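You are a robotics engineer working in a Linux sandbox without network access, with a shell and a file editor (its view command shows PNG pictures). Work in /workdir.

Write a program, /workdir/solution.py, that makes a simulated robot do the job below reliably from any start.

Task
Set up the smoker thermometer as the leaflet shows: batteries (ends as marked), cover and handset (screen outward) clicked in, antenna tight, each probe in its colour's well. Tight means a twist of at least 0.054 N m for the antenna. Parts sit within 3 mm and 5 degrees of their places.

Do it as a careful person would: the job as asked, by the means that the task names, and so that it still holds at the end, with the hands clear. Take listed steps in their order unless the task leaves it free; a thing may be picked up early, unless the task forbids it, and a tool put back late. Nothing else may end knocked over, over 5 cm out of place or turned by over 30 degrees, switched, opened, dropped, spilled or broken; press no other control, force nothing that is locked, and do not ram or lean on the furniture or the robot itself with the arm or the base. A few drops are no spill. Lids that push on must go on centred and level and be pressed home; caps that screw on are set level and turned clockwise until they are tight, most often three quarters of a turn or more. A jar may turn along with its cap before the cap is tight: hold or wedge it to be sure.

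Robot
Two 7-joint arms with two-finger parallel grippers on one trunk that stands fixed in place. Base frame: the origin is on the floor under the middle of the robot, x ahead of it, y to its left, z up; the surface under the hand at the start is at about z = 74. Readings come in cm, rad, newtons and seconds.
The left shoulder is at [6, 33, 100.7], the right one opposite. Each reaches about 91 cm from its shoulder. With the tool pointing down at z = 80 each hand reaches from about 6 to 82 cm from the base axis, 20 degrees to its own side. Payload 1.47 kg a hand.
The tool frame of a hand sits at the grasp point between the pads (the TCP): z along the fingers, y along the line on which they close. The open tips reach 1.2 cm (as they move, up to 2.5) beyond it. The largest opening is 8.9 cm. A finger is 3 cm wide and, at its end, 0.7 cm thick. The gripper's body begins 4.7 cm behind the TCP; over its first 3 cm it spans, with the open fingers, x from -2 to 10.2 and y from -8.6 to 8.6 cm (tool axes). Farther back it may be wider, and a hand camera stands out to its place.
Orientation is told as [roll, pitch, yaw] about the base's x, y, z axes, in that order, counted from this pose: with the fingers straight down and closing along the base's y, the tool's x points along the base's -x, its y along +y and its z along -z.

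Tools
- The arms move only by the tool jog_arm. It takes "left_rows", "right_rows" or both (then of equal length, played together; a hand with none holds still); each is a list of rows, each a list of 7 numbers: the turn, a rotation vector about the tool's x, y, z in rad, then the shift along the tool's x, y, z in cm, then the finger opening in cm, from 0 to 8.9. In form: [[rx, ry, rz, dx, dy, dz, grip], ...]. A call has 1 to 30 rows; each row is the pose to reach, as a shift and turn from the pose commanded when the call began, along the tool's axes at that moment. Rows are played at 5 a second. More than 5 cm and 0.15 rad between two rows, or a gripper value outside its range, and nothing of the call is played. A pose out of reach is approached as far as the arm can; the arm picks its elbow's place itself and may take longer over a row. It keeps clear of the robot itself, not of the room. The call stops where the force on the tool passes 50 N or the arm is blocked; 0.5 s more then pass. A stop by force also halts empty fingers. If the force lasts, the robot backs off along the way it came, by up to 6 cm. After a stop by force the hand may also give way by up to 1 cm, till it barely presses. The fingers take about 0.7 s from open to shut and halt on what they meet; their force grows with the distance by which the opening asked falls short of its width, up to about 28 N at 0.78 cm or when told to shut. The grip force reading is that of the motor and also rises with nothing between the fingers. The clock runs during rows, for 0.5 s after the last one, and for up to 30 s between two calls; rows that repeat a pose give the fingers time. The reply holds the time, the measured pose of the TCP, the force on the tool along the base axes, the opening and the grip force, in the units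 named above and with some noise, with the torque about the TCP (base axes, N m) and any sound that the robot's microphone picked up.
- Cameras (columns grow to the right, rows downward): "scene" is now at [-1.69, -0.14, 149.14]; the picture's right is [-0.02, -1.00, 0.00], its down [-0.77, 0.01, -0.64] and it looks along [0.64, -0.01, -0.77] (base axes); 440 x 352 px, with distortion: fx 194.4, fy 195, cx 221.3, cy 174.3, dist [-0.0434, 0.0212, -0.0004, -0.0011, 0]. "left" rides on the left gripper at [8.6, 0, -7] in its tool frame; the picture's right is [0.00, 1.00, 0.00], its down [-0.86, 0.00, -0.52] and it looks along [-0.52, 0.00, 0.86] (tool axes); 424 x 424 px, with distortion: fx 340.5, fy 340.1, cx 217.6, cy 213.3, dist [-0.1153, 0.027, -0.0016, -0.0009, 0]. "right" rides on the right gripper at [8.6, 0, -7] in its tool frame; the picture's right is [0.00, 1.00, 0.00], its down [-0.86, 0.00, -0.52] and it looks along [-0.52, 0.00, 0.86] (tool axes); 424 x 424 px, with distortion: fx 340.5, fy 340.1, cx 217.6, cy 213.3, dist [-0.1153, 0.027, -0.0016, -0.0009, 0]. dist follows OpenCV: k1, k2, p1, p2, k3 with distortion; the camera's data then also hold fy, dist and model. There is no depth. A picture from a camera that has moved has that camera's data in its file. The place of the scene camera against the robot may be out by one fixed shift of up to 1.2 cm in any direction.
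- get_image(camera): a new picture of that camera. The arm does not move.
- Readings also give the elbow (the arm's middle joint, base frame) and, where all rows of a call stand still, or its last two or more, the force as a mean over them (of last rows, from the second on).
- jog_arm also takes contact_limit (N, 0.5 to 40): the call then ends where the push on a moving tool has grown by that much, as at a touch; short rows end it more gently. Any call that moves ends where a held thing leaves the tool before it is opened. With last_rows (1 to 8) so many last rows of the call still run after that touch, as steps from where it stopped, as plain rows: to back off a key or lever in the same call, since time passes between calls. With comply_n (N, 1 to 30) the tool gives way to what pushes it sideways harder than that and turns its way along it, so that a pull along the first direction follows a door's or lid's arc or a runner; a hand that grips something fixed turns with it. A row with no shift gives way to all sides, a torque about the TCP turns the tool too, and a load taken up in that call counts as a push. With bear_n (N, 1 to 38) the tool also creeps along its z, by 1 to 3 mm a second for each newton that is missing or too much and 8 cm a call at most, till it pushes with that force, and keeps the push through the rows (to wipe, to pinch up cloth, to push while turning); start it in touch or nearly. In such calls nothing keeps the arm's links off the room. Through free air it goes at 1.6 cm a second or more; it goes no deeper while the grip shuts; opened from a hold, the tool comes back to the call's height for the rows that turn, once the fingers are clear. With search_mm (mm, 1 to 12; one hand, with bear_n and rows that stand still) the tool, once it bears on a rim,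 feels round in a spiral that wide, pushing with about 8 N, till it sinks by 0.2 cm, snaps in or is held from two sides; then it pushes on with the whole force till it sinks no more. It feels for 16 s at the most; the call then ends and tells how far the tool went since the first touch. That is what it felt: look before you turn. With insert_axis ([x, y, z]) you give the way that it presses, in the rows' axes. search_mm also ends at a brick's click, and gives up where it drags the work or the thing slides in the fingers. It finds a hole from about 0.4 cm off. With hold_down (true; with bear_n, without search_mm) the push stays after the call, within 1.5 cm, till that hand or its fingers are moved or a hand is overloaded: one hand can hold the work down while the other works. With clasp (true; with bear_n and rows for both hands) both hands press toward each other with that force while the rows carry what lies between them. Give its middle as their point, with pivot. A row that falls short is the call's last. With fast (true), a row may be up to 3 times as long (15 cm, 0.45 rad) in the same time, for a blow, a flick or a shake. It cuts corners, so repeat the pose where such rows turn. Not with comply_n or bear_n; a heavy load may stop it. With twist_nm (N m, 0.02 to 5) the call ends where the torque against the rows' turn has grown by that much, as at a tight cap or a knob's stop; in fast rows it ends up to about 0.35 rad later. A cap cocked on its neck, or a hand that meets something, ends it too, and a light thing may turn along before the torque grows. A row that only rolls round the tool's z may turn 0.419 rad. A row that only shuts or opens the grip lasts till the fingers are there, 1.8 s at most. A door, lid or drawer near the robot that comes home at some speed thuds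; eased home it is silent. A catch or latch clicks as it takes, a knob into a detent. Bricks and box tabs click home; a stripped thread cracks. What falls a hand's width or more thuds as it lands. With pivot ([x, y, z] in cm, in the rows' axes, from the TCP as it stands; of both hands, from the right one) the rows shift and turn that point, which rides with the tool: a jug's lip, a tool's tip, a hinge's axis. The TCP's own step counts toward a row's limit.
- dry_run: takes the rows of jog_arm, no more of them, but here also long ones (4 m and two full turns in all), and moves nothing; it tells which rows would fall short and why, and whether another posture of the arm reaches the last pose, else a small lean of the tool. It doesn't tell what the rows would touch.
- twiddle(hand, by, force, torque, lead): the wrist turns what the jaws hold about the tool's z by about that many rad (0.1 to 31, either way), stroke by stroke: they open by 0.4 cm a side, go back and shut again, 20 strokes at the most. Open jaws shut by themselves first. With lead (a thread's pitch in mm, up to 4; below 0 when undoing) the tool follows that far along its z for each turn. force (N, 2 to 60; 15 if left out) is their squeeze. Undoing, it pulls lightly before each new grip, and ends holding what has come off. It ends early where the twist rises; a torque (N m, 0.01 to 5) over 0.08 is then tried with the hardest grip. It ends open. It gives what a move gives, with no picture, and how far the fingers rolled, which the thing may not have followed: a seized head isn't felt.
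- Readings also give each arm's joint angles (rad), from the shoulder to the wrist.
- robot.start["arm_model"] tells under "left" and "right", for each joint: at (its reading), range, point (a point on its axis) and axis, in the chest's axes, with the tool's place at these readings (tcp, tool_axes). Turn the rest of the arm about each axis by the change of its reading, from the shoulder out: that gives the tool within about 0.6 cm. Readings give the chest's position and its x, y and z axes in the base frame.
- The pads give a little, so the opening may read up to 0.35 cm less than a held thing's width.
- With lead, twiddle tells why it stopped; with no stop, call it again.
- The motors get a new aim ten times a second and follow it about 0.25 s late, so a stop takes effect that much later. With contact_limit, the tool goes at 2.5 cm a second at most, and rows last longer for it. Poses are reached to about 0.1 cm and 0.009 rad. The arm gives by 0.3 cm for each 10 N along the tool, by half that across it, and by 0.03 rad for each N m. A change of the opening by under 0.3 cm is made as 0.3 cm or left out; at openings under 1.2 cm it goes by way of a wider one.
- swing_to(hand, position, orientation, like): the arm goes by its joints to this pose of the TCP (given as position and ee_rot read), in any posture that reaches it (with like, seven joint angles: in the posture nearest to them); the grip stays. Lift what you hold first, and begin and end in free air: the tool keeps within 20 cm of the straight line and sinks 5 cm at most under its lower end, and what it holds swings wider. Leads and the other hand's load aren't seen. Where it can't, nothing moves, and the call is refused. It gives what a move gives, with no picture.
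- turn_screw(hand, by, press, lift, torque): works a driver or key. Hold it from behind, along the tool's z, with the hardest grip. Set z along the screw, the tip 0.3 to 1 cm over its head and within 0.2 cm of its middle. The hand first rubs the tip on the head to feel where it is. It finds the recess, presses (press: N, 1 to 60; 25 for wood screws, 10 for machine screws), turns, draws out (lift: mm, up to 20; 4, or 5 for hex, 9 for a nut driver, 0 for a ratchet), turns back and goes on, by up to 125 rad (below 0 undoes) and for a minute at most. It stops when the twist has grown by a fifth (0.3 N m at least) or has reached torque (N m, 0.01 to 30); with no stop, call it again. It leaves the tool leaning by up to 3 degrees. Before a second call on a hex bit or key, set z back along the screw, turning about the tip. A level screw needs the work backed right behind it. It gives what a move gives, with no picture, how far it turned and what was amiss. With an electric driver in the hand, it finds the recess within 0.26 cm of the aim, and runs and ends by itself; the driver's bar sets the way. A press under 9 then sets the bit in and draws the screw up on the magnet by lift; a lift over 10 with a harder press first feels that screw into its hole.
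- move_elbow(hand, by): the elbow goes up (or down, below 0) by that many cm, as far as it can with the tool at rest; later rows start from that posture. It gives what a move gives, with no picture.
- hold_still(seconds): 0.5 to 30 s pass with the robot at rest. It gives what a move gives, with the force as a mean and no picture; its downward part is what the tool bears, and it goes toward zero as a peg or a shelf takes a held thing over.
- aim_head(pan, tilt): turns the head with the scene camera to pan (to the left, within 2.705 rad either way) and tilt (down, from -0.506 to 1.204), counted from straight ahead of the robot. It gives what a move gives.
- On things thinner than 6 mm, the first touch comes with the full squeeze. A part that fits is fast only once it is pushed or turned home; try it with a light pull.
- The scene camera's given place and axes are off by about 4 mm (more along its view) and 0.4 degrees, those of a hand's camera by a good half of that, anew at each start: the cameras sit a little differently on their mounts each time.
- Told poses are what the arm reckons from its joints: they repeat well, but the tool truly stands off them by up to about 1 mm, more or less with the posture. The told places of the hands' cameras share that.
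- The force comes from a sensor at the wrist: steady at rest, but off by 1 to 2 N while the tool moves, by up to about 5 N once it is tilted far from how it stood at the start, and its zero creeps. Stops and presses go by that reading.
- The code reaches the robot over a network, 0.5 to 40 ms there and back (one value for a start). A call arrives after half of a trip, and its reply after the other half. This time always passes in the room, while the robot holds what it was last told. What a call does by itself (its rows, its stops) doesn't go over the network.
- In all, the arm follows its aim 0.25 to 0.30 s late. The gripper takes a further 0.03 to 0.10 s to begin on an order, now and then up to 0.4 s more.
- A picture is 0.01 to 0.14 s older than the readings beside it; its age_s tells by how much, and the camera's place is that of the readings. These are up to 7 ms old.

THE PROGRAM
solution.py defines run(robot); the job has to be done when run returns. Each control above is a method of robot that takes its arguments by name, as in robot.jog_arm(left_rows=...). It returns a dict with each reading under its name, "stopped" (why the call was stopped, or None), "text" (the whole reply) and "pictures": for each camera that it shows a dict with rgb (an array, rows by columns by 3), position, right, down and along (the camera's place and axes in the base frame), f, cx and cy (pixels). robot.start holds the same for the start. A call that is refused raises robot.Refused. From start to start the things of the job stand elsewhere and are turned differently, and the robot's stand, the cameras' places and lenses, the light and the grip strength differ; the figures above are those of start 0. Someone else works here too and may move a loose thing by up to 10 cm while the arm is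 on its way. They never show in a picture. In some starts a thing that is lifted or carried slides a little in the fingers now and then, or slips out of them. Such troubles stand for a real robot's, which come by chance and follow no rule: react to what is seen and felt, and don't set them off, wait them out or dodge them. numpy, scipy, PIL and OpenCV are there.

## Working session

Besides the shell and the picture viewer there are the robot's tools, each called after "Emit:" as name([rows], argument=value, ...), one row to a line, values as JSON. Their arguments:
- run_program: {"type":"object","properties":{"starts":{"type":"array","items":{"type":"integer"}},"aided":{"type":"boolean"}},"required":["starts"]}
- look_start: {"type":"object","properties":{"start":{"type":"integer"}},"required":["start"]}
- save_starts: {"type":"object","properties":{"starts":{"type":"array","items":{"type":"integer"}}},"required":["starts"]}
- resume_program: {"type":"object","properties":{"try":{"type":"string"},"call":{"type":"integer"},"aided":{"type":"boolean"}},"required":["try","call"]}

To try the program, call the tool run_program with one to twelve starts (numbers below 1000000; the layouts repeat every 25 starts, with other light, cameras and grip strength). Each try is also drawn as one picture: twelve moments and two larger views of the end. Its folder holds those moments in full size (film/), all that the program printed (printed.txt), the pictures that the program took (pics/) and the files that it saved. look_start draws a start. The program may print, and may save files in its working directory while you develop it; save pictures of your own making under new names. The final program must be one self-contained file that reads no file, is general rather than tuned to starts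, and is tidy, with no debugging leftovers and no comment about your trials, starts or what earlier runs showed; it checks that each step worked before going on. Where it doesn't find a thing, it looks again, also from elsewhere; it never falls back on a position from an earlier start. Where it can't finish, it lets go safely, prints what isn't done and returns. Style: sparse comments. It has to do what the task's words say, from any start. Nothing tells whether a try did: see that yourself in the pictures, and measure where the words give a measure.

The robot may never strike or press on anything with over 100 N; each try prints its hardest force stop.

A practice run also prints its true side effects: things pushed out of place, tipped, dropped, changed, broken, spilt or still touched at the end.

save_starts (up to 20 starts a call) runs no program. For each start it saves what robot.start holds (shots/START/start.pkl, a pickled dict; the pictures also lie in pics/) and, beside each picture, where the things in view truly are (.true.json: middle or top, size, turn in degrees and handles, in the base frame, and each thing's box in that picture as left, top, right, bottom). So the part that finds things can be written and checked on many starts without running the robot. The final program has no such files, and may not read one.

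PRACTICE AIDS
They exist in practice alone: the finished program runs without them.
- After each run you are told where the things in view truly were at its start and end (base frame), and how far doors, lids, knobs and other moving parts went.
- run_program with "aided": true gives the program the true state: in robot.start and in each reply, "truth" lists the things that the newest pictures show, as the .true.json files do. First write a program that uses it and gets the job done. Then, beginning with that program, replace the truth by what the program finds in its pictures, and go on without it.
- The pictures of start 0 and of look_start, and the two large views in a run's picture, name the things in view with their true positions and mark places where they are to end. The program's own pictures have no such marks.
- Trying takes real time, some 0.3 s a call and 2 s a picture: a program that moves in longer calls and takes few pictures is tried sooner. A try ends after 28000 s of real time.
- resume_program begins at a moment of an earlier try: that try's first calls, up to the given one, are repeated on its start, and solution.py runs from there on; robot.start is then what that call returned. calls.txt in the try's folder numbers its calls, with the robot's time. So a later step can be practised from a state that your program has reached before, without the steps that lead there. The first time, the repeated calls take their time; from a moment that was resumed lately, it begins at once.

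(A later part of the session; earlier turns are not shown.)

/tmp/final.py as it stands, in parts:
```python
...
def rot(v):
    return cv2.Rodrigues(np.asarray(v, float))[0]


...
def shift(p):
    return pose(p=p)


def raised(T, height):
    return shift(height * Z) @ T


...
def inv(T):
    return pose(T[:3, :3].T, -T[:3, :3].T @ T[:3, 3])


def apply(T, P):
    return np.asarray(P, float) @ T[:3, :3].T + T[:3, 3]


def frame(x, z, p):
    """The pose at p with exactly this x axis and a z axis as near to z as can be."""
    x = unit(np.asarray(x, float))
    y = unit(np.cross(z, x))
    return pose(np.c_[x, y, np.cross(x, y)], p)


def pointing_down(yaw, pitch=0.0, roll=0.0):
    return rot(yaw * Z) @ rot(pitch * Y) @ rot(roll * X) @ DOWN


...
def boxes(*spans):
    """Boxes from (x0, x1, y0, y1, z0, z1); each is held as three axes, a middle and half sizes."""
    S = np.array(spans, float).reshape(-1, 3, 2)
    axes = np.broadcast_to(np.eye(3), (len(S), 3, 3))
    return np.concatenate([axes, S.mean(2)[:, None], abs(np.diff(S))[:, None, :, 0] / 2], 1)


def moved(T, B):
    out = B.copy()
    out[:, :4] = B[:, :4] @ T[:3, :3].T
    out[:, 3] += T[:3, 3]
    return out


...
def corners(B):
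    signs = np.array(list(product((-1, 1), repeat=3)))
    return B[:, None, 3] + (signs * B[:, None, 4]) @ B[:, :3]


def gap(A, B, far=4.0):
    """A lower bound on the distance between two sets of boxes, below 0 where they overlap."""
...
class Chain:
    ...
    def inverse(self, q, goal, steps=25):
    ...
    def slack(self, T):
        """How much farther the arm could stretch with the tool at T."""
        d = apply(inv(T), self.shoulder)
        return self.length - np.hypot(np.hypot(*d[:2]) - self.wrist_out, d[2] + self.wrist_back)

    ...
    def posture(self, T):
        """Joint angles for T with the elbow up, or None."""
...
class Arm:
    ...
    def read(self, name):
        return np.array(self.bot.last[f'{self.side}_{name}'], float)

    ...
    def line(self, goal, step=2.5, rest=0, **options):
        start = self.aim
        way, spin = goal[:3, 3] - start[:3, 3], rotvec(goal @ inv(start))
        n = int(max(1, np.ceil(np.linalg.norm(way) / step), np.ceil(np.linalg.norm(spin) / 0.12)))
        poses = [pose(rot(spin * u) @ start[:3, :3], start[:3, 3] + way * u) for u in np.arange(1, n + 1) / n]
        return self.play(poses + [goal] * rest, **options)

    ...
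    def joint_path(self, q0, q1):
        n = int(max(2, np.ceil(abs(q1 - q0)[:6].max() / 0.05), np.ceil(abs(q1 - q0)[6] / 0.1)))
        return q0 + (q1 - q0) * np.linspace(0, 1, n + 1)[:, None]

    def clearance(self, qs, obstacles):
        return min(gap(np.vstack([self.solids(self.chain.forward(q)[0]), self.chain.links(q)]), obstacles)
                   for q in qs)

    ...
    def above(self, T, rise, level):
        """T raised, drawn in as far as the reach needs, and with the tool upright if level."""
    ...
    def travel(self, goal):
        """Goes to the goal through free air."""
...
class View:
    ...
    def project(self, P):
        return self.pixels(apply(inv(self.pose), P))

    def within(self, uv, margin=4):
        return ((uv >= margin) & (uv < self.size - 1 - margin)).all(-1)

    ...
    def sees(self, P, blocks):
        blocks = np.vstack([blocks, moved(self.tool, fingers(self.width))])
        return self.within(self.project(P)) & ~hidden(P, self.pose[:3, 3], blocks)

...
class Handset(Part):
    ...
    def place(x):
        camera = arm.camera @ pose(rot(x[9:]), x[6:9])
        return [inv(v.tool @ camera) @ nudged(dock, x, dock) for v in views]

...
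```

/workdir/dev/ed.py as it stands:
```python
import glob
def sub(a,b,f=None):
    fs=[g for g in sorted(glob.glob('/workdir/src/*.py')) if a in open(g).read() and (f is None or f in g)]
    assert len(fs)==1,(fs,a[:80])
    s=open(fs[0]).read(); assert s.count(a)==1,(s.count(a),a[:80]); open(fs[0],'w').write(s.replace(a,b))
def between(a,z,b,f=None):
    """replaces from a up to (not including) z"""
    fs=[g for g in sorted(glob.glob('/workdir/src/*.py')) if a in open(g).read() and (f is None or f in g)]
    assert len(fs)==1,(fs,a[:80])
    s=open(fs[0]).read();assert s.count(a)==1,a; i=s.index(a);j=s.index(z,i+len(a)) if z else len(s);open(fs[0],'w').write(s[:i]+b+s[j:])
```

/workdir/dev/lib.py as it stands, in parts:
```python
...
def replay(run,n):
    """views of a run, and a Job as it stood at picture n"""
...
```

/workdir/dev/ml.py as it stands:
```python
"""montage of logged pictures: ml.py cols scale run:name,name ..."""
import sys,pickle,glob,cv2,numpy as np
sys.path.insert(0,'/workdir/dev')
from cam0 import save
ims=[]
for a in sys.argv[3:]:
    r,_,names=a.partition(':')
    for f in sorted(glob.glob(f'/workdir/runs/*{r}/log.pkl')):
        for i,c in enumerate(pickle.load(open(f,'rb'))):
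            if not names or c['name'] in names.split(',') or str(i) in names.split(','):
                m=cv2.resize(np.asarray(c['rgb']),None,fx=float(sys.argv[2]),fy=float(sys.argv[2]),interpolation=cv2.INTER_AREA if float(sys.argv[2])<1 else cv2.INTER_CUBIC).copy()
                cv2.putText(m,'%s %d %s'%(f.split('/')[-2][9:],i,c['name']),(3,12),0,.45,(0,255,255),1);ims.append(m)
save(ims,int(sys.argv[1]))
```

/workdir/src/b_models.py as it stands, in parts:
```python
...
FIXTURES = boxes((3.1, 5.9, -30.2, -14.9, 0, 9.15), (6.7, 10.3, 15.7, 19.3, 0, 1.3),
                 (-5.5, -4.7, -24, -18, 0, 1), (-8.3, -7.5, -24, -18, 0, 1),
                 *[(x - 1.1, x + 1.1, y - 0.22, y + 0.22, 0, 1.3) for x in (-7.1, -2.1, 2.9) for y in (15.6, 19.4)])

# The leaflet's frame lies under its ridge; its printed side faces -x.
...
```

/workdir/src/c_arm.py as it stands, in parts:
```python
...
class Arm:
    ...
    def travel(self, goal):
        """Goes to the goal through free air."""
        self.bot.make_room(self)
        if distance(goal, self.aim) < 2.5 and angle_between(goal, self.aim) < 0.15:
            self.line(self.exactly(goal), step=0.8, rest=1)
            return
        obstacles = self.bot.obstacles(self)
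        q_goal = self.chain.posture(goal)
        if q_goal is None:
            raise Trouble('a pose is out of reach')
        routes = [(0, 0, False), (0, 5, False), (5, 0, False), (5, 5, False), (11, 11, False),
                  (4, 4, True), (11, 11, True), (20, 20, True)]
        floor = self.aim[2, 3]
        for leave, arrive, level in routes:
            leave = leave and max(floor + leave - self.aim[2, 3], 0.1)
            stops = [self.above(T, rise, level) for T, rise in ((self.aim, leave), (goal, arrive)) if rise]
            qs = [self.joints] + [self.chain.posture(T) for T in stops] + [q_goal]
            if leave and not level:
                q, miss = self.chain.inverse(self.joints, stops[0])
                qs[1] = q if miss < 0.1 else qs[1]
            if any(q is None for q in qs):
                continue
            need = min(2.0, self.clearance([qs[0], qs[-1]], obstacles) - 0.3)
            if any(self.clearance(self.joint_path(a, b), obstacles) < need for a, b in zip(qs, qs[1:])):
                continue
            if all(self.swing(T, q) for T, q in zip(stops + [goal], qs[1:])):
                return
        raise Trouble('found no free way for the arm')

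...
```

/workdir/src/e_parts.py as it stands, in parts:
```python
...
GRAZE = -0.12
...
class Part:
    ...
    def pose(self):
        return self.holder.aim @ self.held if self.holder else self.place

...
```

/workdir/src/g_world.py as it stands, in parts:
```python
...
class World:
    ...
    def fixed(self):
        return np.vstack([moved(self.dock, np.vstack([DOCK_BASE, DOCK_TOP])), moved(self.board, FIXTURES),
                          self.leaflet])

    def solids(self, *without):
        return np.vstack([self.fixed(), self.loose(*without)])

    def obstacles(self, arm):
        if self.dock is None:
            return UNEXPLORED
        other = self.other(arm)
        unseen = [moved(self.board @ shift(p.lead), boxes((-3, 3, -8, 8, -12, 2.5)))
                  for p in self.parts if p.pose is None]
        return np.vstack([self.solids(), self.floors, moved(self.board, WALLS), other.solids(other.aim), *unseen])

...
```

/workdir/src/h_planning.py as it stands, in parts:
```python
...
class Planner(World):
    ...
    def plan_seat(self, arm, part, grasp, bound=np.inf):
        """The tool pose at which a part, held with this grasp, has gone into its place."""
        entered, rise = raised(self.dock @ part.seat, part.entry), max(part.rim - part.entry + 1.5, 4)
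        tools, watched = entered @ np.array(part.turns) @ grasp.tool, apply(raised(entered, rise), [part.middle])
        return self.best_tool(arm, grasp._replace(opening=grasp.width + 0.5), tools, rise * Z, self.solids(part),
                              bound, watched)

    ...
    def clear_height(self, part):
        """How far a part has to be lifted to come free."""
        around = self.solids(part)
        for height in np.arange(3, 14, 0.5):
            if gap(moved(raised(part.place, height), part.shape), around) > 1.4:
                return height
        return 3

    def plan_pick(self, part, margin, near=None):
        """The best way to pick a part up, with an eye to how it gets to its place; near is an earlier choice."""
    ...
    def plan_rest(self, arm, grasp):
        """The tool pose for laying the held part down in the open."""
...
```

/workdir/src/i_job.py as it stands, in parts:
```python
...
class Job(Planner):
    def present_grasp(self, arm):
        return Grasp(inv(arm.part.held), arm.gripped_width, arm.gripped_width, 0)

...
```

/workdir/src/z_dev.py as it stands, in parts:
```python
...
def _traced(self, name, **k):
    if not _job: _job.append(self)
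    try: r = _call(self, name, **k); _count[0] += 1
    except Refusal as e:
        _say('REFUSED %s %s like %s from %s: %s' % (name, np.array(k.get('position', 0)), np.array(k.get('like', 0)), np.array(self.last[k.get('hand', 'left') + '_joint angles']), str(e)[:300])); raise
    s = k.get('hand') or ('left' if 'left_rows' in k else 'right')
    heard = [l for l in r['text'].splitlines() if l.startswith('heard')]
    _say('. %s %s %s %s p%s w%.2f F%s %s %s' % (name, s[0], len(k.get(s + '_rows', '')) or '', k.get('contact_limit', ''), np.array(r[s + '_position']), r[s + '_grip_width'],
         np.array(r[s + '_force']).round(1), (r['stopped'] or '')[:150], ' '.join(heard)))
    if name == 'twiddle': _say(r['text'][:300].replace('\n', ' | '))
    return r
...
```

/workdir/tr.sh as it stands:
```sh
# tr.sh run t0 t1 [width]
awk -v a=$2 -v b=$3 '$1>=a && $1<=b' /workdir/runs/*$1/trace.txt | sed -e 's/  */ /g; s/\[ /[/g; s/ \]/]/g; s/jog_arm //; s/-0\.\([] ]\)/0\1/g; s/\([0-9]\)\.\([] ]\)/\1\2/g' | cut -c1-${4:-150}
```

```bash
cd /workdir/dev && cat > t36.py <<'E'
from lib import *
V,J=replay('046_start250',55)
part=J.parts[4];arm=J.arms[1]
part.place=frame([0,0,-1],[-.03,1,0],[39.95,-4.59,74.9])
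plan=J.plan_pick(part,GRAZE);print(plan.cost,plan.arm.side,plan.tool)
arm=plan.arm
arm.part=part;part.holder=arm;part.held=inv(plan.grasp.tool);arm.gripped_width=plan.grasp.width
arm.aim=raised(plan.tool,3);q=arm.chain.posture(arm.aim)
J.last=dict(J.last);J.last[arm.side+'_joint angles']=q;J.last[arm.side+'_grip_width']=1.27
seat=J.plan_seat(arm,part,J.present_grasp(arm));print(seat.cost,seat.tool)
goal=raised(seat.tool,part.rim-part.entry+2.2);qg=arm.chain.posture(goal);print(q,qg,arm.chain.slack(goal))
ob=J.obstacles(arm)
for leave,arrive,level in [(0, 0, False), (0, 5, False), (5, 0, False), (5, 5, False), (11, 11, False),(4, 4, True), (11, 11, True), (20, 20, True)]:
    stops=[arm.above(T,r,level) for T,r in((arm.aim,leave),(goal,arrive)) if r]
    qs=[q]+[arm.chain.posture(T) for T in stops]+[qg]
    if any(x is None for x in qs): print('none');continue
    print(leave,arrive,level,min(2,arm.clearance([q,qg],ob)-.3),[round(arm.clearance(arm.joint_path(a,b),ob),2) for a,b in zip(qs,qs[1:])],[T[:3,3] for T in stops])
    print(np.array(qs))
E
python t36.py
```

```text
8.039880944309017 left [[-0.026  1.     0.015 39.799]
 [ 0.866  0.03  -0.5    0.455]
 [-0.5    0.    -0.866 77.39 ]
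 [ 0.     0.     0.     1.   ]]
3.7663646703159386 [[ 0.468  0.343  0.815 60.876]
 [ 0.173 -0.939  0.296  8.579]
 [ 0.867  0.003 -0.499 83.533]
 [ 0.     0.     0.     1.   ]]
[ 0.71   0.186 -0.     2.42   1.181  0.411  1.232] [ 0.628  0.418  0.     2.062 -1.676  0.807  2.362] 24.484322528487056
0 0 False 1.8999906536454374 [np.float64(-2.26)] []
[[ 0.71   0.186 -0.     2.42   1.181  0.411  1.232]
 [ 0.628  0.418  0.     2.062 -1.676  0.807  2.362]]
0 5 False 1.8999906536454374 [np.float64(0.15), np.float64(2.2)] [array([60.876,  8.579, 91.133])]
[[ 0.71   0.186 -0.     2.42   1.181  0.411  1.232]
 [ 0.627  0.31   0.     2.075 -1.586  0.8    2.23 ]
 [ 0.628  0.418  0.     2.062 -1.676  0.807  2.362]]
5 0 False 1.8999906536454374 [np.float64(3.0), np.float64(-1.45)] [array([39.799,  0.455, 85.39 ])]
[[ 0.71   0.186 -0.     2.42   1.181  0.411  1.232]
 [ 0.686  0.045  0.     2.445  0.961  0.478  1.455]
 [ 0.628  0.418  0.     2.062 -1.676  0.807  2.362]]
5 5 False 1.8999906536454374 [np.float64(3.0), np.float64(1.4), np.float64(2.2)] [array([39.799,  0.455, 85.39 ]), array([60.876,  8.579, 91.133])]
[[ 0.71   0.186 -0.     2.42   1.181  0.411  1.232]
 [ 0.686  0.045  0.     2.445  0.961  0.478  1.455]
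 [ 0.627  0.31   0.     2.075 -1.586  0.8    2.23 ]
 [ 0.628  0.418  0.     2.062 -1.676  0.807  2.362]]
11 11 False 1.8999906536454374 [np.float64(3.0), 4.0, np.float64(2.2)] [array([39.799,  0.455, 91.39 ]), array([60.876,  8.579, 97.133])]
[[ 0.71   0.186 -0.     2.42   1.181  0.411  1.232]
 [ 0.654 -0.096  0.     2.427  0.757  0.599  1.664]
 [ 0.628  0.198 -0.     2.065 -1.468  0.807  2.061]
 [ 0.628  0.418  0.     2.062 -1.676  0.807  2.362]]
4 4 True 1.8999906536454374 [np.float64(3.0), 4.0, np.float64(2.2)] [array([39.799,  0.455, 84.39 ]), array([60.876,  8.579, 90.133])]
[[ 0.71   0.186 -0.     2.42   1.181  0.411  1.232]
 [ 0.766  0.173  0.     2.213  0.     0.756  2.367]
 [ 0.419  0.497  0.     1.56   0.     1.084  0.77 ]
 [ 0.628  0.418  0.     2.062 -1.676  0.807  2.362]]
11 11 True 1.8999906536454374 [np.float64(3.0), 4.0, np.float64(2.2)] [array([39.799,  0.455, 91.39 ]), array([60.876,  8.579, 97.133])]
[[ 0.71   0.186 -0.     2.42   1.181  0.411  1.232]
 [ 0.766  0.059  0.     2.132  0.     0.951  2.367]
 [ 0.419  0.451  0.     1.428  0.     1.263  0.77 ]
 [ 0.628  0.418  0.     2.062 -1.676  0.807  2.362]]
20 20 True 1.8999906536454374 [np.float64(3.0), 4.0, np.float64(2.2)] [array([ 39.799,   0.455, 100.39 ]), array([ 60.876,   8.579, 106.133])]
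[[ 0.71   0.186 -0.     2.42   1.181  0.411  1.232]
 [ 0.766 -0.023  0.     1.961  0.     1.203  2.367]
 [ 0.419  0.47  -0.     1.142  0.     1.53   0.77 ]
 [ 0.628  0.418  0.     2.062 -1.676  0.807  2.362]]
```

```bash
cd /workdir/dev && sed -i 's/^plan=J.plan_pick(part,GRAZE)/arm.aim=frame([-0.03,0.87,-0.5],[0.02,-0.5,-0.87],[39.7,3.84,82.28]);plan=J.plan_pick(part,GRAZE)/' t36.py && python t36.py
```

```text
7.154914682399598 right [[-0.026  1.     0.015 39.799]
 [ 0.866  0.03  -0.5    0.455]
 [-0.5    0.    -0.866 77.39 ]
 [ 0.     0.     0.     1.   ]]
3.7663646703159386 [[ 0.468  0.343  0.815 60.876]
 [ 0.173 -0.939  0.296  8.579]
 [ 0.867  0.003 -0.499 83.533]
 [ 0.     0.     0.     1.   ]]
[ 0.926  0.547  0.     1.782 -0.335  1.254 -0.498] [ 1.316  0.826 -0.633  2.     0.357 -0.479  0.324] 20.02228907221661
0 0 False 1.900030551285895 [np.float64(-5.6)] []
[[ 0.926  0.547  0.     1.782 -0.335  1.254 -0.498]
 [ 1.316  0.826 -0.633  2.     0.357 -0.479  0.324]]
0 5 False 1.900030551285895 [np.float64(-3.61), np.float64(2.2)] [array([60.876,  8.579, 91.133])]
[[ 0.926  0.547  0.     1.782 -0.335  1.254 -0.498]
 [ 1.454  0.758 -0.85   2.042  0.112 -0.378  0.562]
 [ 1.316  0.826 -0.633  2.     0.357 -0.479  0.324]]
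5 0 False 1.900030551285895 [np.float64(3.0), np.float64(-3.42)] [array([39.799,  0.455, 85.39 ])]
[[ 0.926  0.547  0.     1.782 -0.335  1.254 -0.498]
 [ 0.931  0.467  0.     1.752 -0.323  1.359 -0.531]
 [ 1.316  0.826 -0.633  2.     0.357 -0.479  0.324]]
5 5 False 1.900030551285895 [np.float64(3.0), np.float64(-2.58), np.float64(2.2)] [array([39.799,  0.455, 85.39 ]), array([60.876,  8.579, 91.133])]
[[ 0.926  0.547  0.     1.782 -0.335  1.254 -0.498]
 [ 0.931  0.467  0.     1.752 -0.323  1.359 -0.531]
 [ 1.454  0.758 -0.85   2.042  0.112 -0.378  0.562]
 [ 1.316  0.826 -0.633  2.     0.357 -0.479  0.324]]
11 11 False 1.900030551285895 [np.float64(3.0), 4.0, np.float64(1.2)] [array([39.799,  0.455, 91.39 ]), array([60.876,  8.579, 97.133])]
[[ 0.926  0.547  0.     1.782 -0.335  1.254 -0.498]
 [ 0.937  0.394  0.     1.682 -0.314  1.496 -0.571]
 [ 0.634  0.377  0.     1.814 -1.88   0.259  2.033]
 [ 1.316  0.826 -0.633  2.     0.357 -0.479  0.324]]
4 4 True 1.900030551285895 [np.float64(2.91), 4.0, np.float64(-1.37)] [array([39.799,  0.455, 84.39 ]), array([60.876,  8.579, 90.133])]
[[ 0.926  0.547  0.     1.782 -0.335  1.254 -0.498]
 [ 0.78   0.191 -0.     2.188  0.     0.762 -0.821]
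 [ 0.648  0.895 -0.     0.902  0.     1.344  0.297]
 [ 1.316  0.826 -0.633  2.     0.357 -0.479  0.324]]
11 11 True 1.900030551285895 [np.float64(3.0), 4.0, np.float64(0.27)] [array([39.799,  0.455, 91.39 ]), array([59.282,  7.372, 97.133])]
[[ 0.926  0.547  0.     1.782 -0.335  1.254 -0.498]
 [ 0.78   0.079 -0.     2.108  0.     0.955 -0.821]
 [ 0.648  0.781 -0.     0.898  0.     1.462  0.297]
 [ 1.316  0.826 -0.633  2.     0.357 -0.479  0.324]]
20 20 True 1.900030551285895 [np.float64(3.0), 4.0, np.float64(0.91)] [array([ 39.799,   0.455, 100.39 ]), array([ 56.093,   4.956, 106.133])]
[[ 0.926  0.547  0.     1.782 -0.335  1.254 -0.498]
 [ 0.78  -0.001 -0.     1.936  0.     1.206 -0.821]
 [ 0.648  0.626 -0.     0.895  0.     1.62   0.297]
 [ 1.316  0.826 -0.633  2.     0.357 -0.479  0.324]]
```

```bash
cd /workdir && PYTHONPATH=dev python - <<'E'
from ed import *
sub('''                  (4, 4, True), (11, 11, True), (20, 20, True)]
''','''                  (4, 4, True), (11, 11, True), (20, 20, False), (20, 20, True), (30, 30, False)]
''')
sub('''            if leave and not level:
                q, miss = self.chain.inverse(self.joints, stops[0])
                qs[1] = q if miss < 0.1 else qs[1]
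''','''            for rise, end, stop, k in ((leave, self.joints, 0, 1), (arrive, q_goal, -1, -2)):
                if rise and not level:
                    q, miss = self.chain.inverse(end, stops[stop])
                    qs[k] = q if miss < 0.1 else qs[k]
''')
E
cd dev && cat > t37.py <<'E'
from lib import *
rng=np.random.default_rng(int(sys.argv[1]))
bad=n=0;t0=time.time()
while time.time()-t0<float(sys.argv[2]):
    s=rng.integers(227,250);run=('042' if s<239 else '043')+'_start%d'%s
    V,J=replay(run,25);J.last=dict(J.last)
    for p in J.parts[:3]: p.place=J.dock@p.seat
    for rep in range(4):
        part=J.parts[rng.choice([0,3,4,4,5,7,9])];old=part.place
        xy=[rng.uniform(-24,8),rng.uniform(-30,30)];z=0 if abs(xy[0])<12 else -1.2
        T=pose(rot(rng.uniform(0,7)*Z)@part.rests[0]);T=shift(apply(J.board,(*xy,z))-apply(T,part.middle)*[1,1,0]-apply(T,corners(part.shape))[...,2].min()*Z)@T
        if gap(moved(T,part.shape),np.vstack([J.solids(part),J.floors]))<-.05: continue
        part.place=T
        for a in J.arms: a.aim=a.home
        a=J.arms[rng.integers(2)];a.aim=pose(pointing_down(rng.uniform(0,7)),T[:3,3]+12*Z)
        plan=J.plan_pick(part,GRAZE);a.aim=a.home
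        if plan.arm:
            arm=plan.arm;rise=J.clear_height(part)
            arm.part=part;part.holder=arm;part.held=inv(plan.grasp.tool);arm.gripped_width=plan.grasp.width
            arm.aim=raised(plan.tool,rise);q=arm.chain.inverse(arm.chain.posture(plan.tool),arm.aim)[0]
            J.last[arm.side+'_joint angles']=q;J.last[arm.side+'_grip_width']=plan.grasp.width
            legs=[]
            def sw(T,q,arm=arm): legs.append(q);return True
            arm.swing=sw;arm.line=lambda *a,**k:True
            seat=J.plan_seat(arm,part,J.present_grasp(arm));what='seat'
            if seat.arm: goal=raised(seat.tool,part.rim-part.entry+2.2)
            else:
                seat=J.plan_rest(arm,J.present_grasp(arm));what='rest';goal=raised(seat.tool,4) if seat.arm else None
            if goal is not None:
                n+=1
                try: arm.travel(goal)
                except Trouble as e: bad+=1;print(s,part.name,what,arm.side,e,q,arm.chain.posture(goal),flush=True)
            arm.part=part.holder=None
        part.place=old
print(bad,'of',n)
E
(python t37.py 1 400 > t37a.txt 2>&1 &); python t37.py 2 400; sleep 15; cat t37a.txt
```

```text
0 of 69
236 battery seat right found no free way for the arm [ 0.346  0.389  0.011  2.046 -0.207  0.595 -2.793] [ 0.719  0.944  0.     1.039 -0.246  1.135 -0.731]
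1 of 69
```

```bash
cd /workdir/dev && python - <<'E'
s=open('t37.py').read()
s=s.replace("arm.chain.posture(goal),flush=True)","arm.chain.posture(goal),flush=True);dbg(arm,goal,q)")
s=s.replace("bad=n=0;","""def dbg(arm,goal,q):
    ob=arm.bot.obstacles(arm);qg=arm.chain.posture(goal);print(arm.aim,goal)
    for leave,arrive,level in [(5, 5, False), (11, 11, False),(4, 4, True), (11, 11, True), (20, 20, False),(20, 20, True)]:
        stops=[arm.above(T,r,level) for T,r in((arm.aim,leave),(goal,arrive)) if r]
        qs=[q]+[arm.chain.posture(T) for T in stops]+[qg]
        if not level: qs[1]=arm.chain.inverse(q,stops[0])[0]
        if any(x is None for x in qs): print('none',[x is None for x in qs]);continue
        print(leave,arrive,level,min(2,arm.clearance([q,qg],ob)-.3),[round(arm.clearance(arm.joint_path(a,b),ob),2) for a,b in zip(qs,qs[1:])],flush=True)
bad=n=0;""")
open('t37.py','w').write(s)
E
(python t37.py 1 420 > t37a.txt 2>&1 &); cd /workdir; sh tr.sh 046_start256 0 900 200 | grep -n "met something" | head -3;  sh tr.sh 046_start261 0 900 200 | grep -n "met something" | head -3; cat runs/046_start256/printed.txt runs/046_start261/printed.txt
```

```text
252: 186.5 !pick Trouble('the fingers met something on the way to the battery')
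253: 186.5 !bring Trouble('the fingers met something on the way to the battery')
254: 186.5 !install Trouble('the fingers met something on the way to the battery')
180: 150.2 !pick Trouble('the fingers met something on the way to the battery')
181: 150.2 !bring Trouble('the fingers met something on the way to the battery')
182: 150.2 !install Trouble('the fingers met something on the way to the battery')
the battery is not where it was; trying again
the battery slipped; trying again
the battery slipped; trying again
the fingers met something on the way to the battery; trying again
the fingers met something on the way to the battery; trying again
the fingers met something on the way to the battery; trying again
the cover slipped; trying again
the antenna slipped; trying again
the handset slipped; trying again
t 1078 cpu 148 pics 115 calls 507
the battery slipped; trying again
the fingers met something on the way to the battery; trying again
the fingers met something on the way to the battery; trying again
the fingers met something on the way to the battery; trying again
the fingers met something on the way to the battery; trying again
the fingers met something on the way to the battery; trying again
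the fingers missed the battery; trying again
the cover is not where it was; trying again
the cover slipped; trying again
the antenna slipped; trying again
the handset slipped; trying again
t 1281 cpu 239 pics 137 calls 594
```

```bash
cd /workdir; sh tr.sh 046_start261 118 290 175 | grep -v "^[0-9. ]*\(!\(bring\|install\|pick\)\|>\(recover\|install\|bring\|pick\|find\|hover\|confirm\|inspect\|close_in\)\|<\(find\|refit\)\|\. swing\)" | head -90
```

```text
 125.7 . l 1 p[49.42 29.01 91.83] w2.95 F[0 -0.2 0.2] 
 130.1 picture 28 left
 130.1 <confirm None T([53.95 22.66 75.9] x[0 0 -1] z[0.69 0.72 0])
 130.1 <plan_pick Choice(14.3 left T([53.25 21.61 78.38] x[-0.63 -0.6 -0.5] z[0.29 0.41 -0.86]) open 2.0) 
 130.1 <plan_pick Choice(14.1 left T([52.73 21.39 78.31] x[0.49 0.51 0.71] z[0.49 0.51 -0.71]) open 2.0) 
 142.1 picture 29 left
 142.1 <confirm None T([53.92 22.64 75.9] x[0 0 -1] z[0.68 0.73 0])
 142.1 <plan_pick Choice(12.9 left T([52.72 21.35 78.31] x[0.48 0.52 0.71] z[0.48 0.52 -0.71]) open 2.0) 
 143.5 . l 1 p[49.79 18.36 82.52] w1.97 F[0 -0.3 0.2] 
 144.9 . l 4 p[51.06 19.48 80.79] w1.97 F[-0.1 -0.1 0.1] 
 146.8 . l 6 3.5 p[51.91 20.55 79.5] w1.97 F[0.1 0.5 1] stopped in row 6 (left hand): the force on the tool changed by as much as was asked; the commanded pose now lies on the
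 147.9 . l 2 3.5 p[51.92 20.51 79.5] w1.92 F[-0.5 0.2 1.1] stopped in row 2 (left hand): the force on the tool changed by as much as was asked; the commanded pose now lies on 
 148.8 . l 2 p[51.83 20.5 79.52] w1.97 F[0 -0.2 0.4] 
 148.8 <close_in False 
 150.2 . l 4 p[49.67 18.15 82.73] w1.97 F[0 -0.2 -0.1] 
 153.4 . l 1 p[54.12 3.7 98.8] w8.83 F[-0.1 -0.4 0.1] 
 153.4 picture 30 left
 155.2 picture 31 left
 157.2 picture 32 left
 157.2 <inspect True T([53.94 22.68 75.95] x[0.02 0.02 -1] z[0.69 0.73 0.03])
 157.2 <plan_pick Choice(inf None None open None) 
 157.2 <plan_pick Choice(22.2 left T([54.76 23.87 78.28] x[0.69 -0.64 -0.34] z[-0.23 0.26 -0.94]) open 5.8) 
 157.2 <plan_nudge [Choice(3.0 left T([48.75 21.01 78.38] x[0.76 -0.37 0.54] z[0.53 -0.14 -0.84]) open 0.0),[1.44 1.53 0],False] 
 157.2 >nudge battery Choice(3.0 left T([48.75 21.01 78.38] x[0.76 -0.37 0.54] z[0.53 -0.14 -0.84]) open 0.0) [1.44 1.53 0] False
 173.6 . l 1 p[60.24 26.05 91.7] w3.05 F[-0.1 0 0.1] 
 176.2 picture 33 left
 176.2 <confirm None T([53.93 22.58 75.9] x[0 0 -1] z[0.68 0.73 0])
 177.6 . l 1 p[45.58 21.85 83.43] w0.00 F[0 -0.6 0.4] 
 179.0 . l 4 p[46.95 21.48 81.27] w0.00 F[-0.2 -0.5 0.5] 
 180.7 . l 6 3.5 p[48.05 21.07 79.31] w0.00 F[0.2 -0.5 0.4] 
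 182.5 . l 6 3 p[48.75 20.86 78.36] w0.00 F[-0.1 -0.6 0.5] 
 182.5 <close_in True 
 184.5 . l 7 5 p[50.16 22.37 78.38] w0.00 F[-0.1 -0.6 0.4] 
 185.2 . l 1 p[49.94 22.12 78.38] w0.00 F[0 -0.6 0.5] 
 186.6 . l 4 p[47.46 22.74 82.23] w0.00 F[-0.1 -0.6 0.4] 
 189.6 . l 1 p[49.57 26 92.73] w8.88 F[-0.1 -0.5 0.4] 
 189.6 picture 34 left
 192.0 picture 35 left
 192.0 <inspect True T([53.91 22.62 75.95] x[0.01 0.01 -1] z[0.68 0.73 0.01])
 192.0 <plan_pick Choice(10.4 left T([53.36 21.4 78.39] x[0.65 0.57 0.5] z[0.24 0.47 -0.85]) open 2.0) 
 200.7 . l 1 p[61.32 19.18 91.74] w2.95 F[-0.1 0 0.1] 
 203.8 picture 36 left
 203.8 <confirm None T([53.91 22.64 75.9] x[0 0 -1] z[0.68 0.73 0])
 203.8 <plan_pick Choice(13.6 left T([53.22 21.58 78.38] x[0.62 0.6 0.5] z[0.29 0.42 -0.86]) open 2.0) 
 205.2 . l 1 p[51.89 18.58 83.45] w1.97 F[0 -0.4 -0.1] 
 206.5 . l 4 p[52.21 20.08 81.39] w1.97 F[-0.3 -0.2 0] 
 208.3 . l 6 3.5 p[52.86 21.14 79.45] w1.97 F[0.2 -0.2 0.6] 
 209.2 . l 7 3 p[52.88 21.19 79.37] w1.97 F[-0.1 0 0] stopped in row 2 (left hand): the force on the tool changed by as much as was asked; the commanded pose now lies on the r
 210.3 . l 6 3 p[52.92 21.17 79.34] w1.97 F[0.5 0.4 -0.3] stopped in row 3 (left hand): the force on the tool changed by as much as was asked; the commanded pose now lies on t
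 211.3 . l 2 p[52.93 21.03 79.44] w1.97 F[0.2 0.4 0] 
 211.3 <close_in False 
 212.7 . l 4 p[51.54 19.24 83.32] w1.97 F[-0.1 0 0] 
 216.8 . l 1 p[54.16 3.67 98.73] w8.83 F[-0.1 -0.3 0.1] 
 216.8 picture 37 left
 218.4 picture 38 left
 220.5 picture 39 left
 220.5 <inspect True T([53.92 22.67 75.93] x[0.02 0.02 -1] z[0.69 0.73 0.03])
 220.5 <plan_pick Choice(inf None None open None) 
 220.5 <plan_pick Choice(22.2 left T([54.75 23.87 78.26] x[0.69 -0.64 -0.34] z[-0.23 0.25 -0.94]) open 5.8) 
 220.5 <plan_nudge [Choice(3.0 left T([48.73 21.01 78.36] x[0.76 -0.37 0.54] z[0.53 -0.14 -0.84]) open 0.0),[1.44 1.53 0],False] 
 220.5 >nudge battery Choice(3.0 left T([48.73 21.01 78.36] x[0.76 -0.37 0.54] z[0.53 -0.14 -0.84]) open 0.0) [1.44 1.53 0] False
 239.7 . l 1 p[60.22 26.06 91.75] w3.05 F[-0.2 0.1 0.1] 
 242.4 picture 40 left
 242.4 <confirm None T([53.88 22.56 75.9] x[0 0 -1] z[0.68 0.73 0])
 243.8 . l 1 p[45.51 21.85 83.37] w0.00 F[0 -0.5 0.5] 
 245.2 . l 4 p[46.88 21.39 81.26] w0.00 F[0.1 -0.3 0.6] 
 247.0 . l 6 3.5 p[48.01 20.99 79.39] w0.00 F[-0.2 -0.4 0.7] 
 248.9 . l 7 3 p[48.73 20.95 78.33] w0.00 F[-0.2 -0.6 0.4] 
 248.9 <close_in True 
 250.9 . l 7 5 p[50.16 22.47 78.34] w0.00 F[-0.2 -0.6 0.4] 
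 251.6 . l 1 p[49.9 22.23 78.33] w0.00 F[0 -0.5 0.4] 
 253.0 . l 4 p[47.51 22.79 82.17] w0.00 F[0 -0.5 0.4] 
 256.1 . l 1 p[49.52 25.93 92.62] w8.88 F[0 -0.3 0.4] 
 256.1 picture 41 left
 258.6 picture 42 left
 258.6 <inspect True T([53.9 22.61 76] x[0.01 0.01 -1] z[0.69 0.73 0.01])
 258.6 <plan_pick Choice(12.3 left T([53.34 21.39 78.44] x[0.65 0.57 0.5] z[0.24 0.47 -0.85]) open 2.0) 
 267.0 . l 1 p[61.27 19.21 91.77] w2.95 F[0 0.1 -0.1] 
 270.1 picture 43 left
 270.1 <confirm None T([53.93 22.63 75.9] x[0 0 -1] z[0.68 0.73 0])
 270.1 <plan_pick Choice(14.9 left T([52.73 21.34 78.31] x[0.48 0.52 0.71] z[0.48 0.52 -0.71]) open 2.0) 
 271.7 . l 1 p[51.92 18.55 83.55] w1.97 F[-0.1 0 -0.1] 
 273.2 . l 5 p[50.99 19.52 80.75] w1.97 F[0.1 -0.1 0.1] 
 275.1 . l 6 3.5 p[51.96 20.47 79.5] w1.97 F[-0.1 0.4 1] stopped in row 6 (left hand): the force on the tool changed by as much as was asked; the commanded pose now lies on th
 276.1 . l 2 3.5 p[52.01 20.5 79.5] w1.97 F[0.3 0.5 0.5] stopped in row 2 (left hand): the force on the tool changed by as much as was asked; the commanded pose now lies on th
 277.1 . l 2 p[51.91 20.48 79.5] w1.97 F[0.1 0 0.2] 
 277.1 <close_in False 
 278.4 . l 4 p[49.73 18.15 82.8] w1.97 F[0 -0.2 0.1] 
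 281.5 . l 1 p[54.14 3.64 98.78] w8.83 F[-0.3 -0.2 0.1] 
 281.5 picture 44 left
```

```bash
cd /workdir/dev && rm -f ../v/a.png && python ml.py 3 1.0 046_start261:28,29,31,33,35,36; cat t37a.txt
```

```text
(no output)
```

View /workdir/v/a.png

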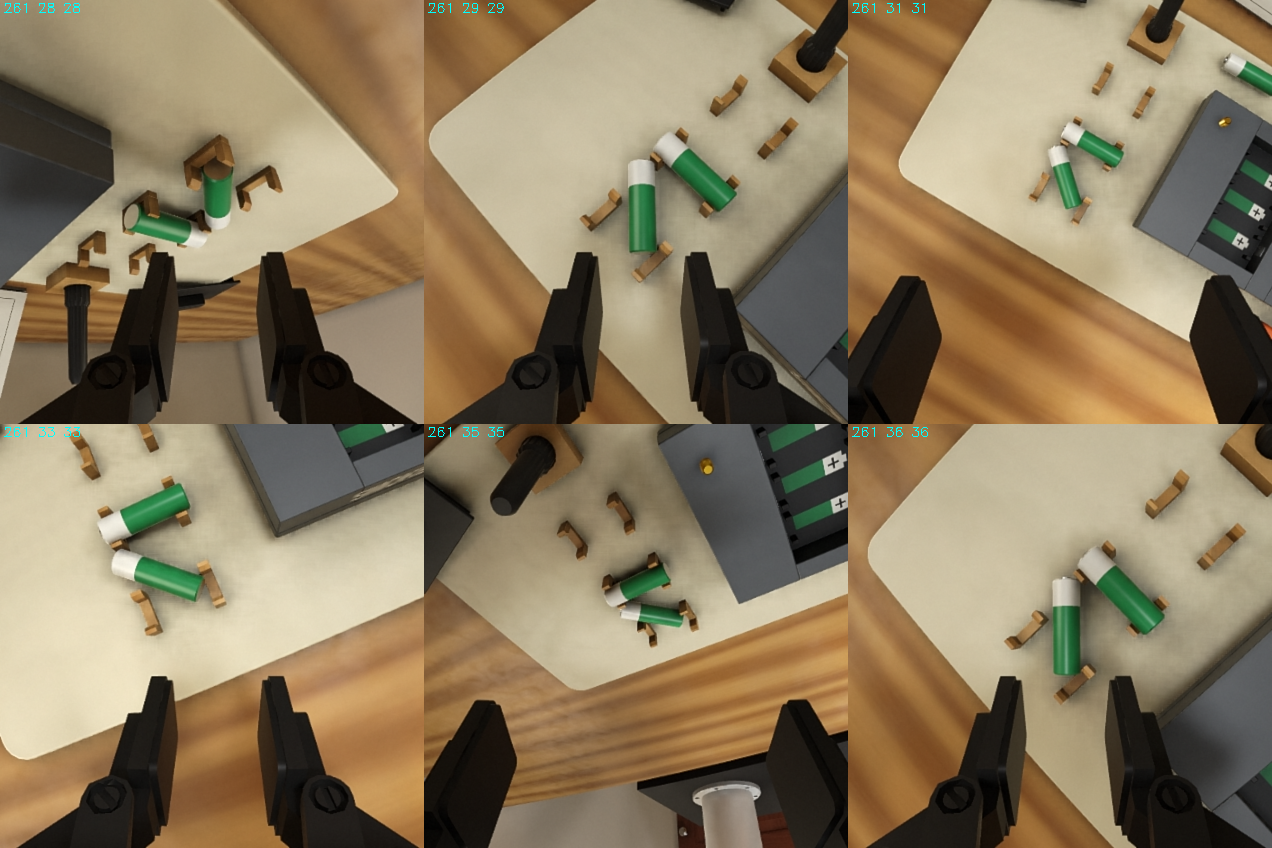

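```bash
cd /workdir/dev && cat > t38.py <<'E'
from lib import *
V,J=replay('046_start261',36)
out=[]
for n in (28,29,33,36):
    v=V[n];m=cv2.resize((255*(np.clip(v.rgb,0,255)/255.)**.8).astype('u1'),None,fx=4,fy=4,interpolation=cv2.INTER_CUBIC)
    for C in corners(moved(J.board,FIXTURES[4:])):
        uv=(v.project(C)+.5)*4
        for i in range(8):
            for k in (1,2,4):
                if not i&k: cv2.line(m,tuple(uv[i].astype(int)),tuple(uv[i|k].astype(int)),(0,0,255),1,cv2.LINE_AA)
    c=np.clip(v.project(np.array([54.3,22.6,76]))*4,330,424*4-330).astype(int)
    out.append(m[c[1]-330:c[1]+330,c[0]-330:c[0]+330])
cv2.imwrite('../v/a.png',np.vstack([np.hstack(out[:2]),np.hstack(out[2:])])[...,::-1]);print(J.board,J.dock)
E
rm -f ../v/a.png; python t38.py; cat t37a.txt
```

```text
[[ 1.     0.002 -0.001 59.33 ]
 [-0.002  1.     0.002  4.54 ]
 [ 0.001 -0.002  1.    75.201]
 [ 0.     0.     0.     1.   ]] [[ 1.     0.002 -0.001 59.245]
 [-0.002  1.     0.001  4.559]
 [ 0.001 -0.001  1.    75.201]
 [ 0.     0.     0.     1.   ]]
```

View /workdir/v/a.png

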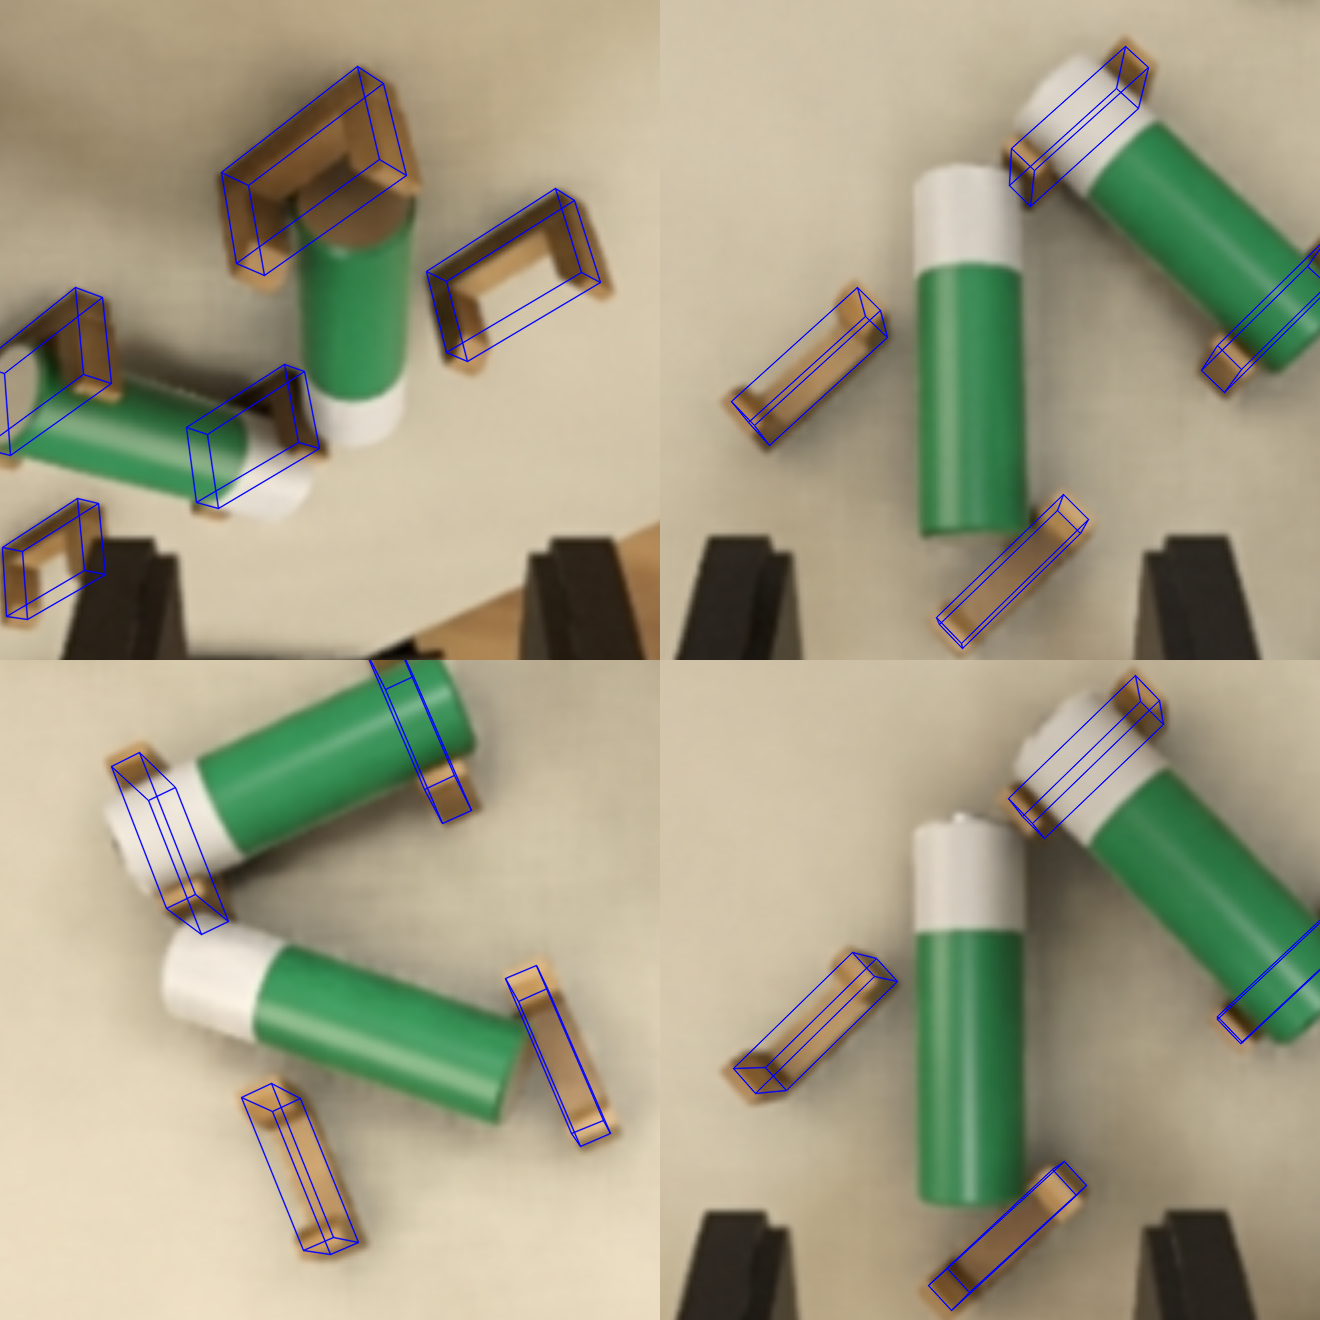

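```bash
cd /workdir/dev && cat > t38.py <<'E'
from lib import *
V,J=replay('046_start261',36)
def U(l,w,h,i,b): return boxes(*[(x+a,x+c,y-w,y+w,0,z) for x in (-7.1,-2.1,2.9) for y in (15.6,19.4) for a,c,z in ((-l,-i,h),(i,l,h),(-i,i,b))])
B=U(1.15,.25,1.55,.75,.4)
out=[]
for n in (28,29,33,36):
    v=V[n];m=cv2.resize((255*(np.clip(v.rgb,0,255)/255.)**.8).astype('u1'),None,fx=4,fy=4,interpolation=cv2.INTER_CUBIC)
    for C in corners(moved(J.board,B)):
        uv=(v.project(C)+.5)*4
        for i in range(8):
            for k in (1,2,4):
                if not i&k: cv2.line(m,tuple(uv[i].astype(int)),tuple(uv[i|k].astype(int)),(0,0,255),1,cv2.LINE_AA)
    c=np.clip(v.project(np.array([54.3,22.6,76]))*4,330,424*4-330).astype(int)
    out.append(m[c[1]-330:c[1]+330,c[0]-330:c[0]+330])
cv2.imwrite('../v/a.png',np.vstack([np.hstack(out[:2]),np.hstack(out[2:])])[:660,:,::-1])
for p in J.parts[:3]: print(apply(inv(J.board),p.place[:3,3]))
E
rm -f ../v/a.png; python t38.py; cat t37a.txt
```

```text
[-2.258 17.537  1.05 ]
[-5.461 18.068  0.784]
[9.95  9.222 0.982]
```

View /workdir/v/a.png

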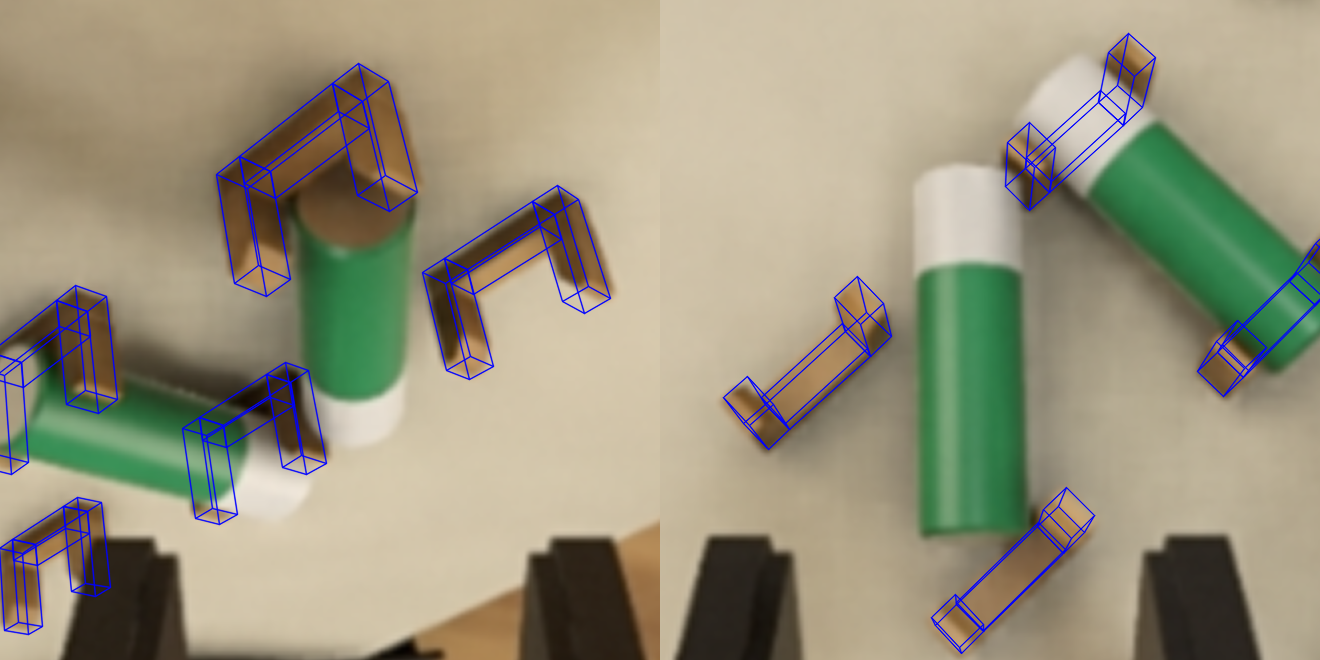

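```bash
cd /workdir && PYTHONPATH=dev python - <<'E'
from ed import *
sub('''                 *[(x - 1.1, x + 1.1, y - 0.22, y + 0.22, 0, 1.3) for x in (-7.1, -2.1, 2.9) for y in (15.6, 19.4)])
''','''                 *[(x + a, x + b, y - 0.23, y + 0.23, 0, z) for x in (-7.1, -2.1, 2.9) for y in (15.6, 19.4)
                   for a, b, z in ((-1.15, -0.75, 1.47), (-0.75, 0.75, 0.35), (0.75, 1.15, 1.47))])
''')
E
cd dev; cat > t38.py <<'E'
from lib import *
V,J=replay('043_start240',25)
out=[]
for B,sc in ((FIXTURES[1:2],4),(FIXTURES[2:4],3),(FIXTURES[:1],2)):
    B=moved(J.board,B);P=B[:,3].mean(0)
    ok=sorted([v for v in V[8:] if v.within(v.project(corners(B).reshape(-1,3))).all() and v.sees(corners(B).reshape(-1,3)+.1*Z,J.fixed()[:8]).mean()>.7],key=lambda v:np.linalg.norm(v.pose[:3,3]-P))
    for v in (ok[0],ok[2]):
        m=cv2.resize((255*(np.clip(v.rgb,0,255)/255.)**.8).astype('u1'),None,fx=sc,fy=sc,interpolation=cv2.INTER_CUBIC)
        for C in corners(B):
            uv=(v.project(C)+.5)*sc
            for i in range(8):
                for k in (1,2,4):
                    if not i&k: cv2.line(m,tuple(uv[i].astype(int)),tuple(uv[i|k].astype(int)),(0,0,255),1,cv2.LINE_AA)
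        c=np.clip(v.project(P)*sc,230,424*sc-230).astype(int)
        out.append(m[c[1]-230:c[1]+230,c[0]-230:c[0]+230])
cv2.imwrite('../v/a.png',np.vstack([np.hstack(out[::2]),np.hstack(out[1::2])])[...,::-1])
E
rm -f ../v/a.png; python t38.py; cat t37a.txt
```

```text
(no output)
```

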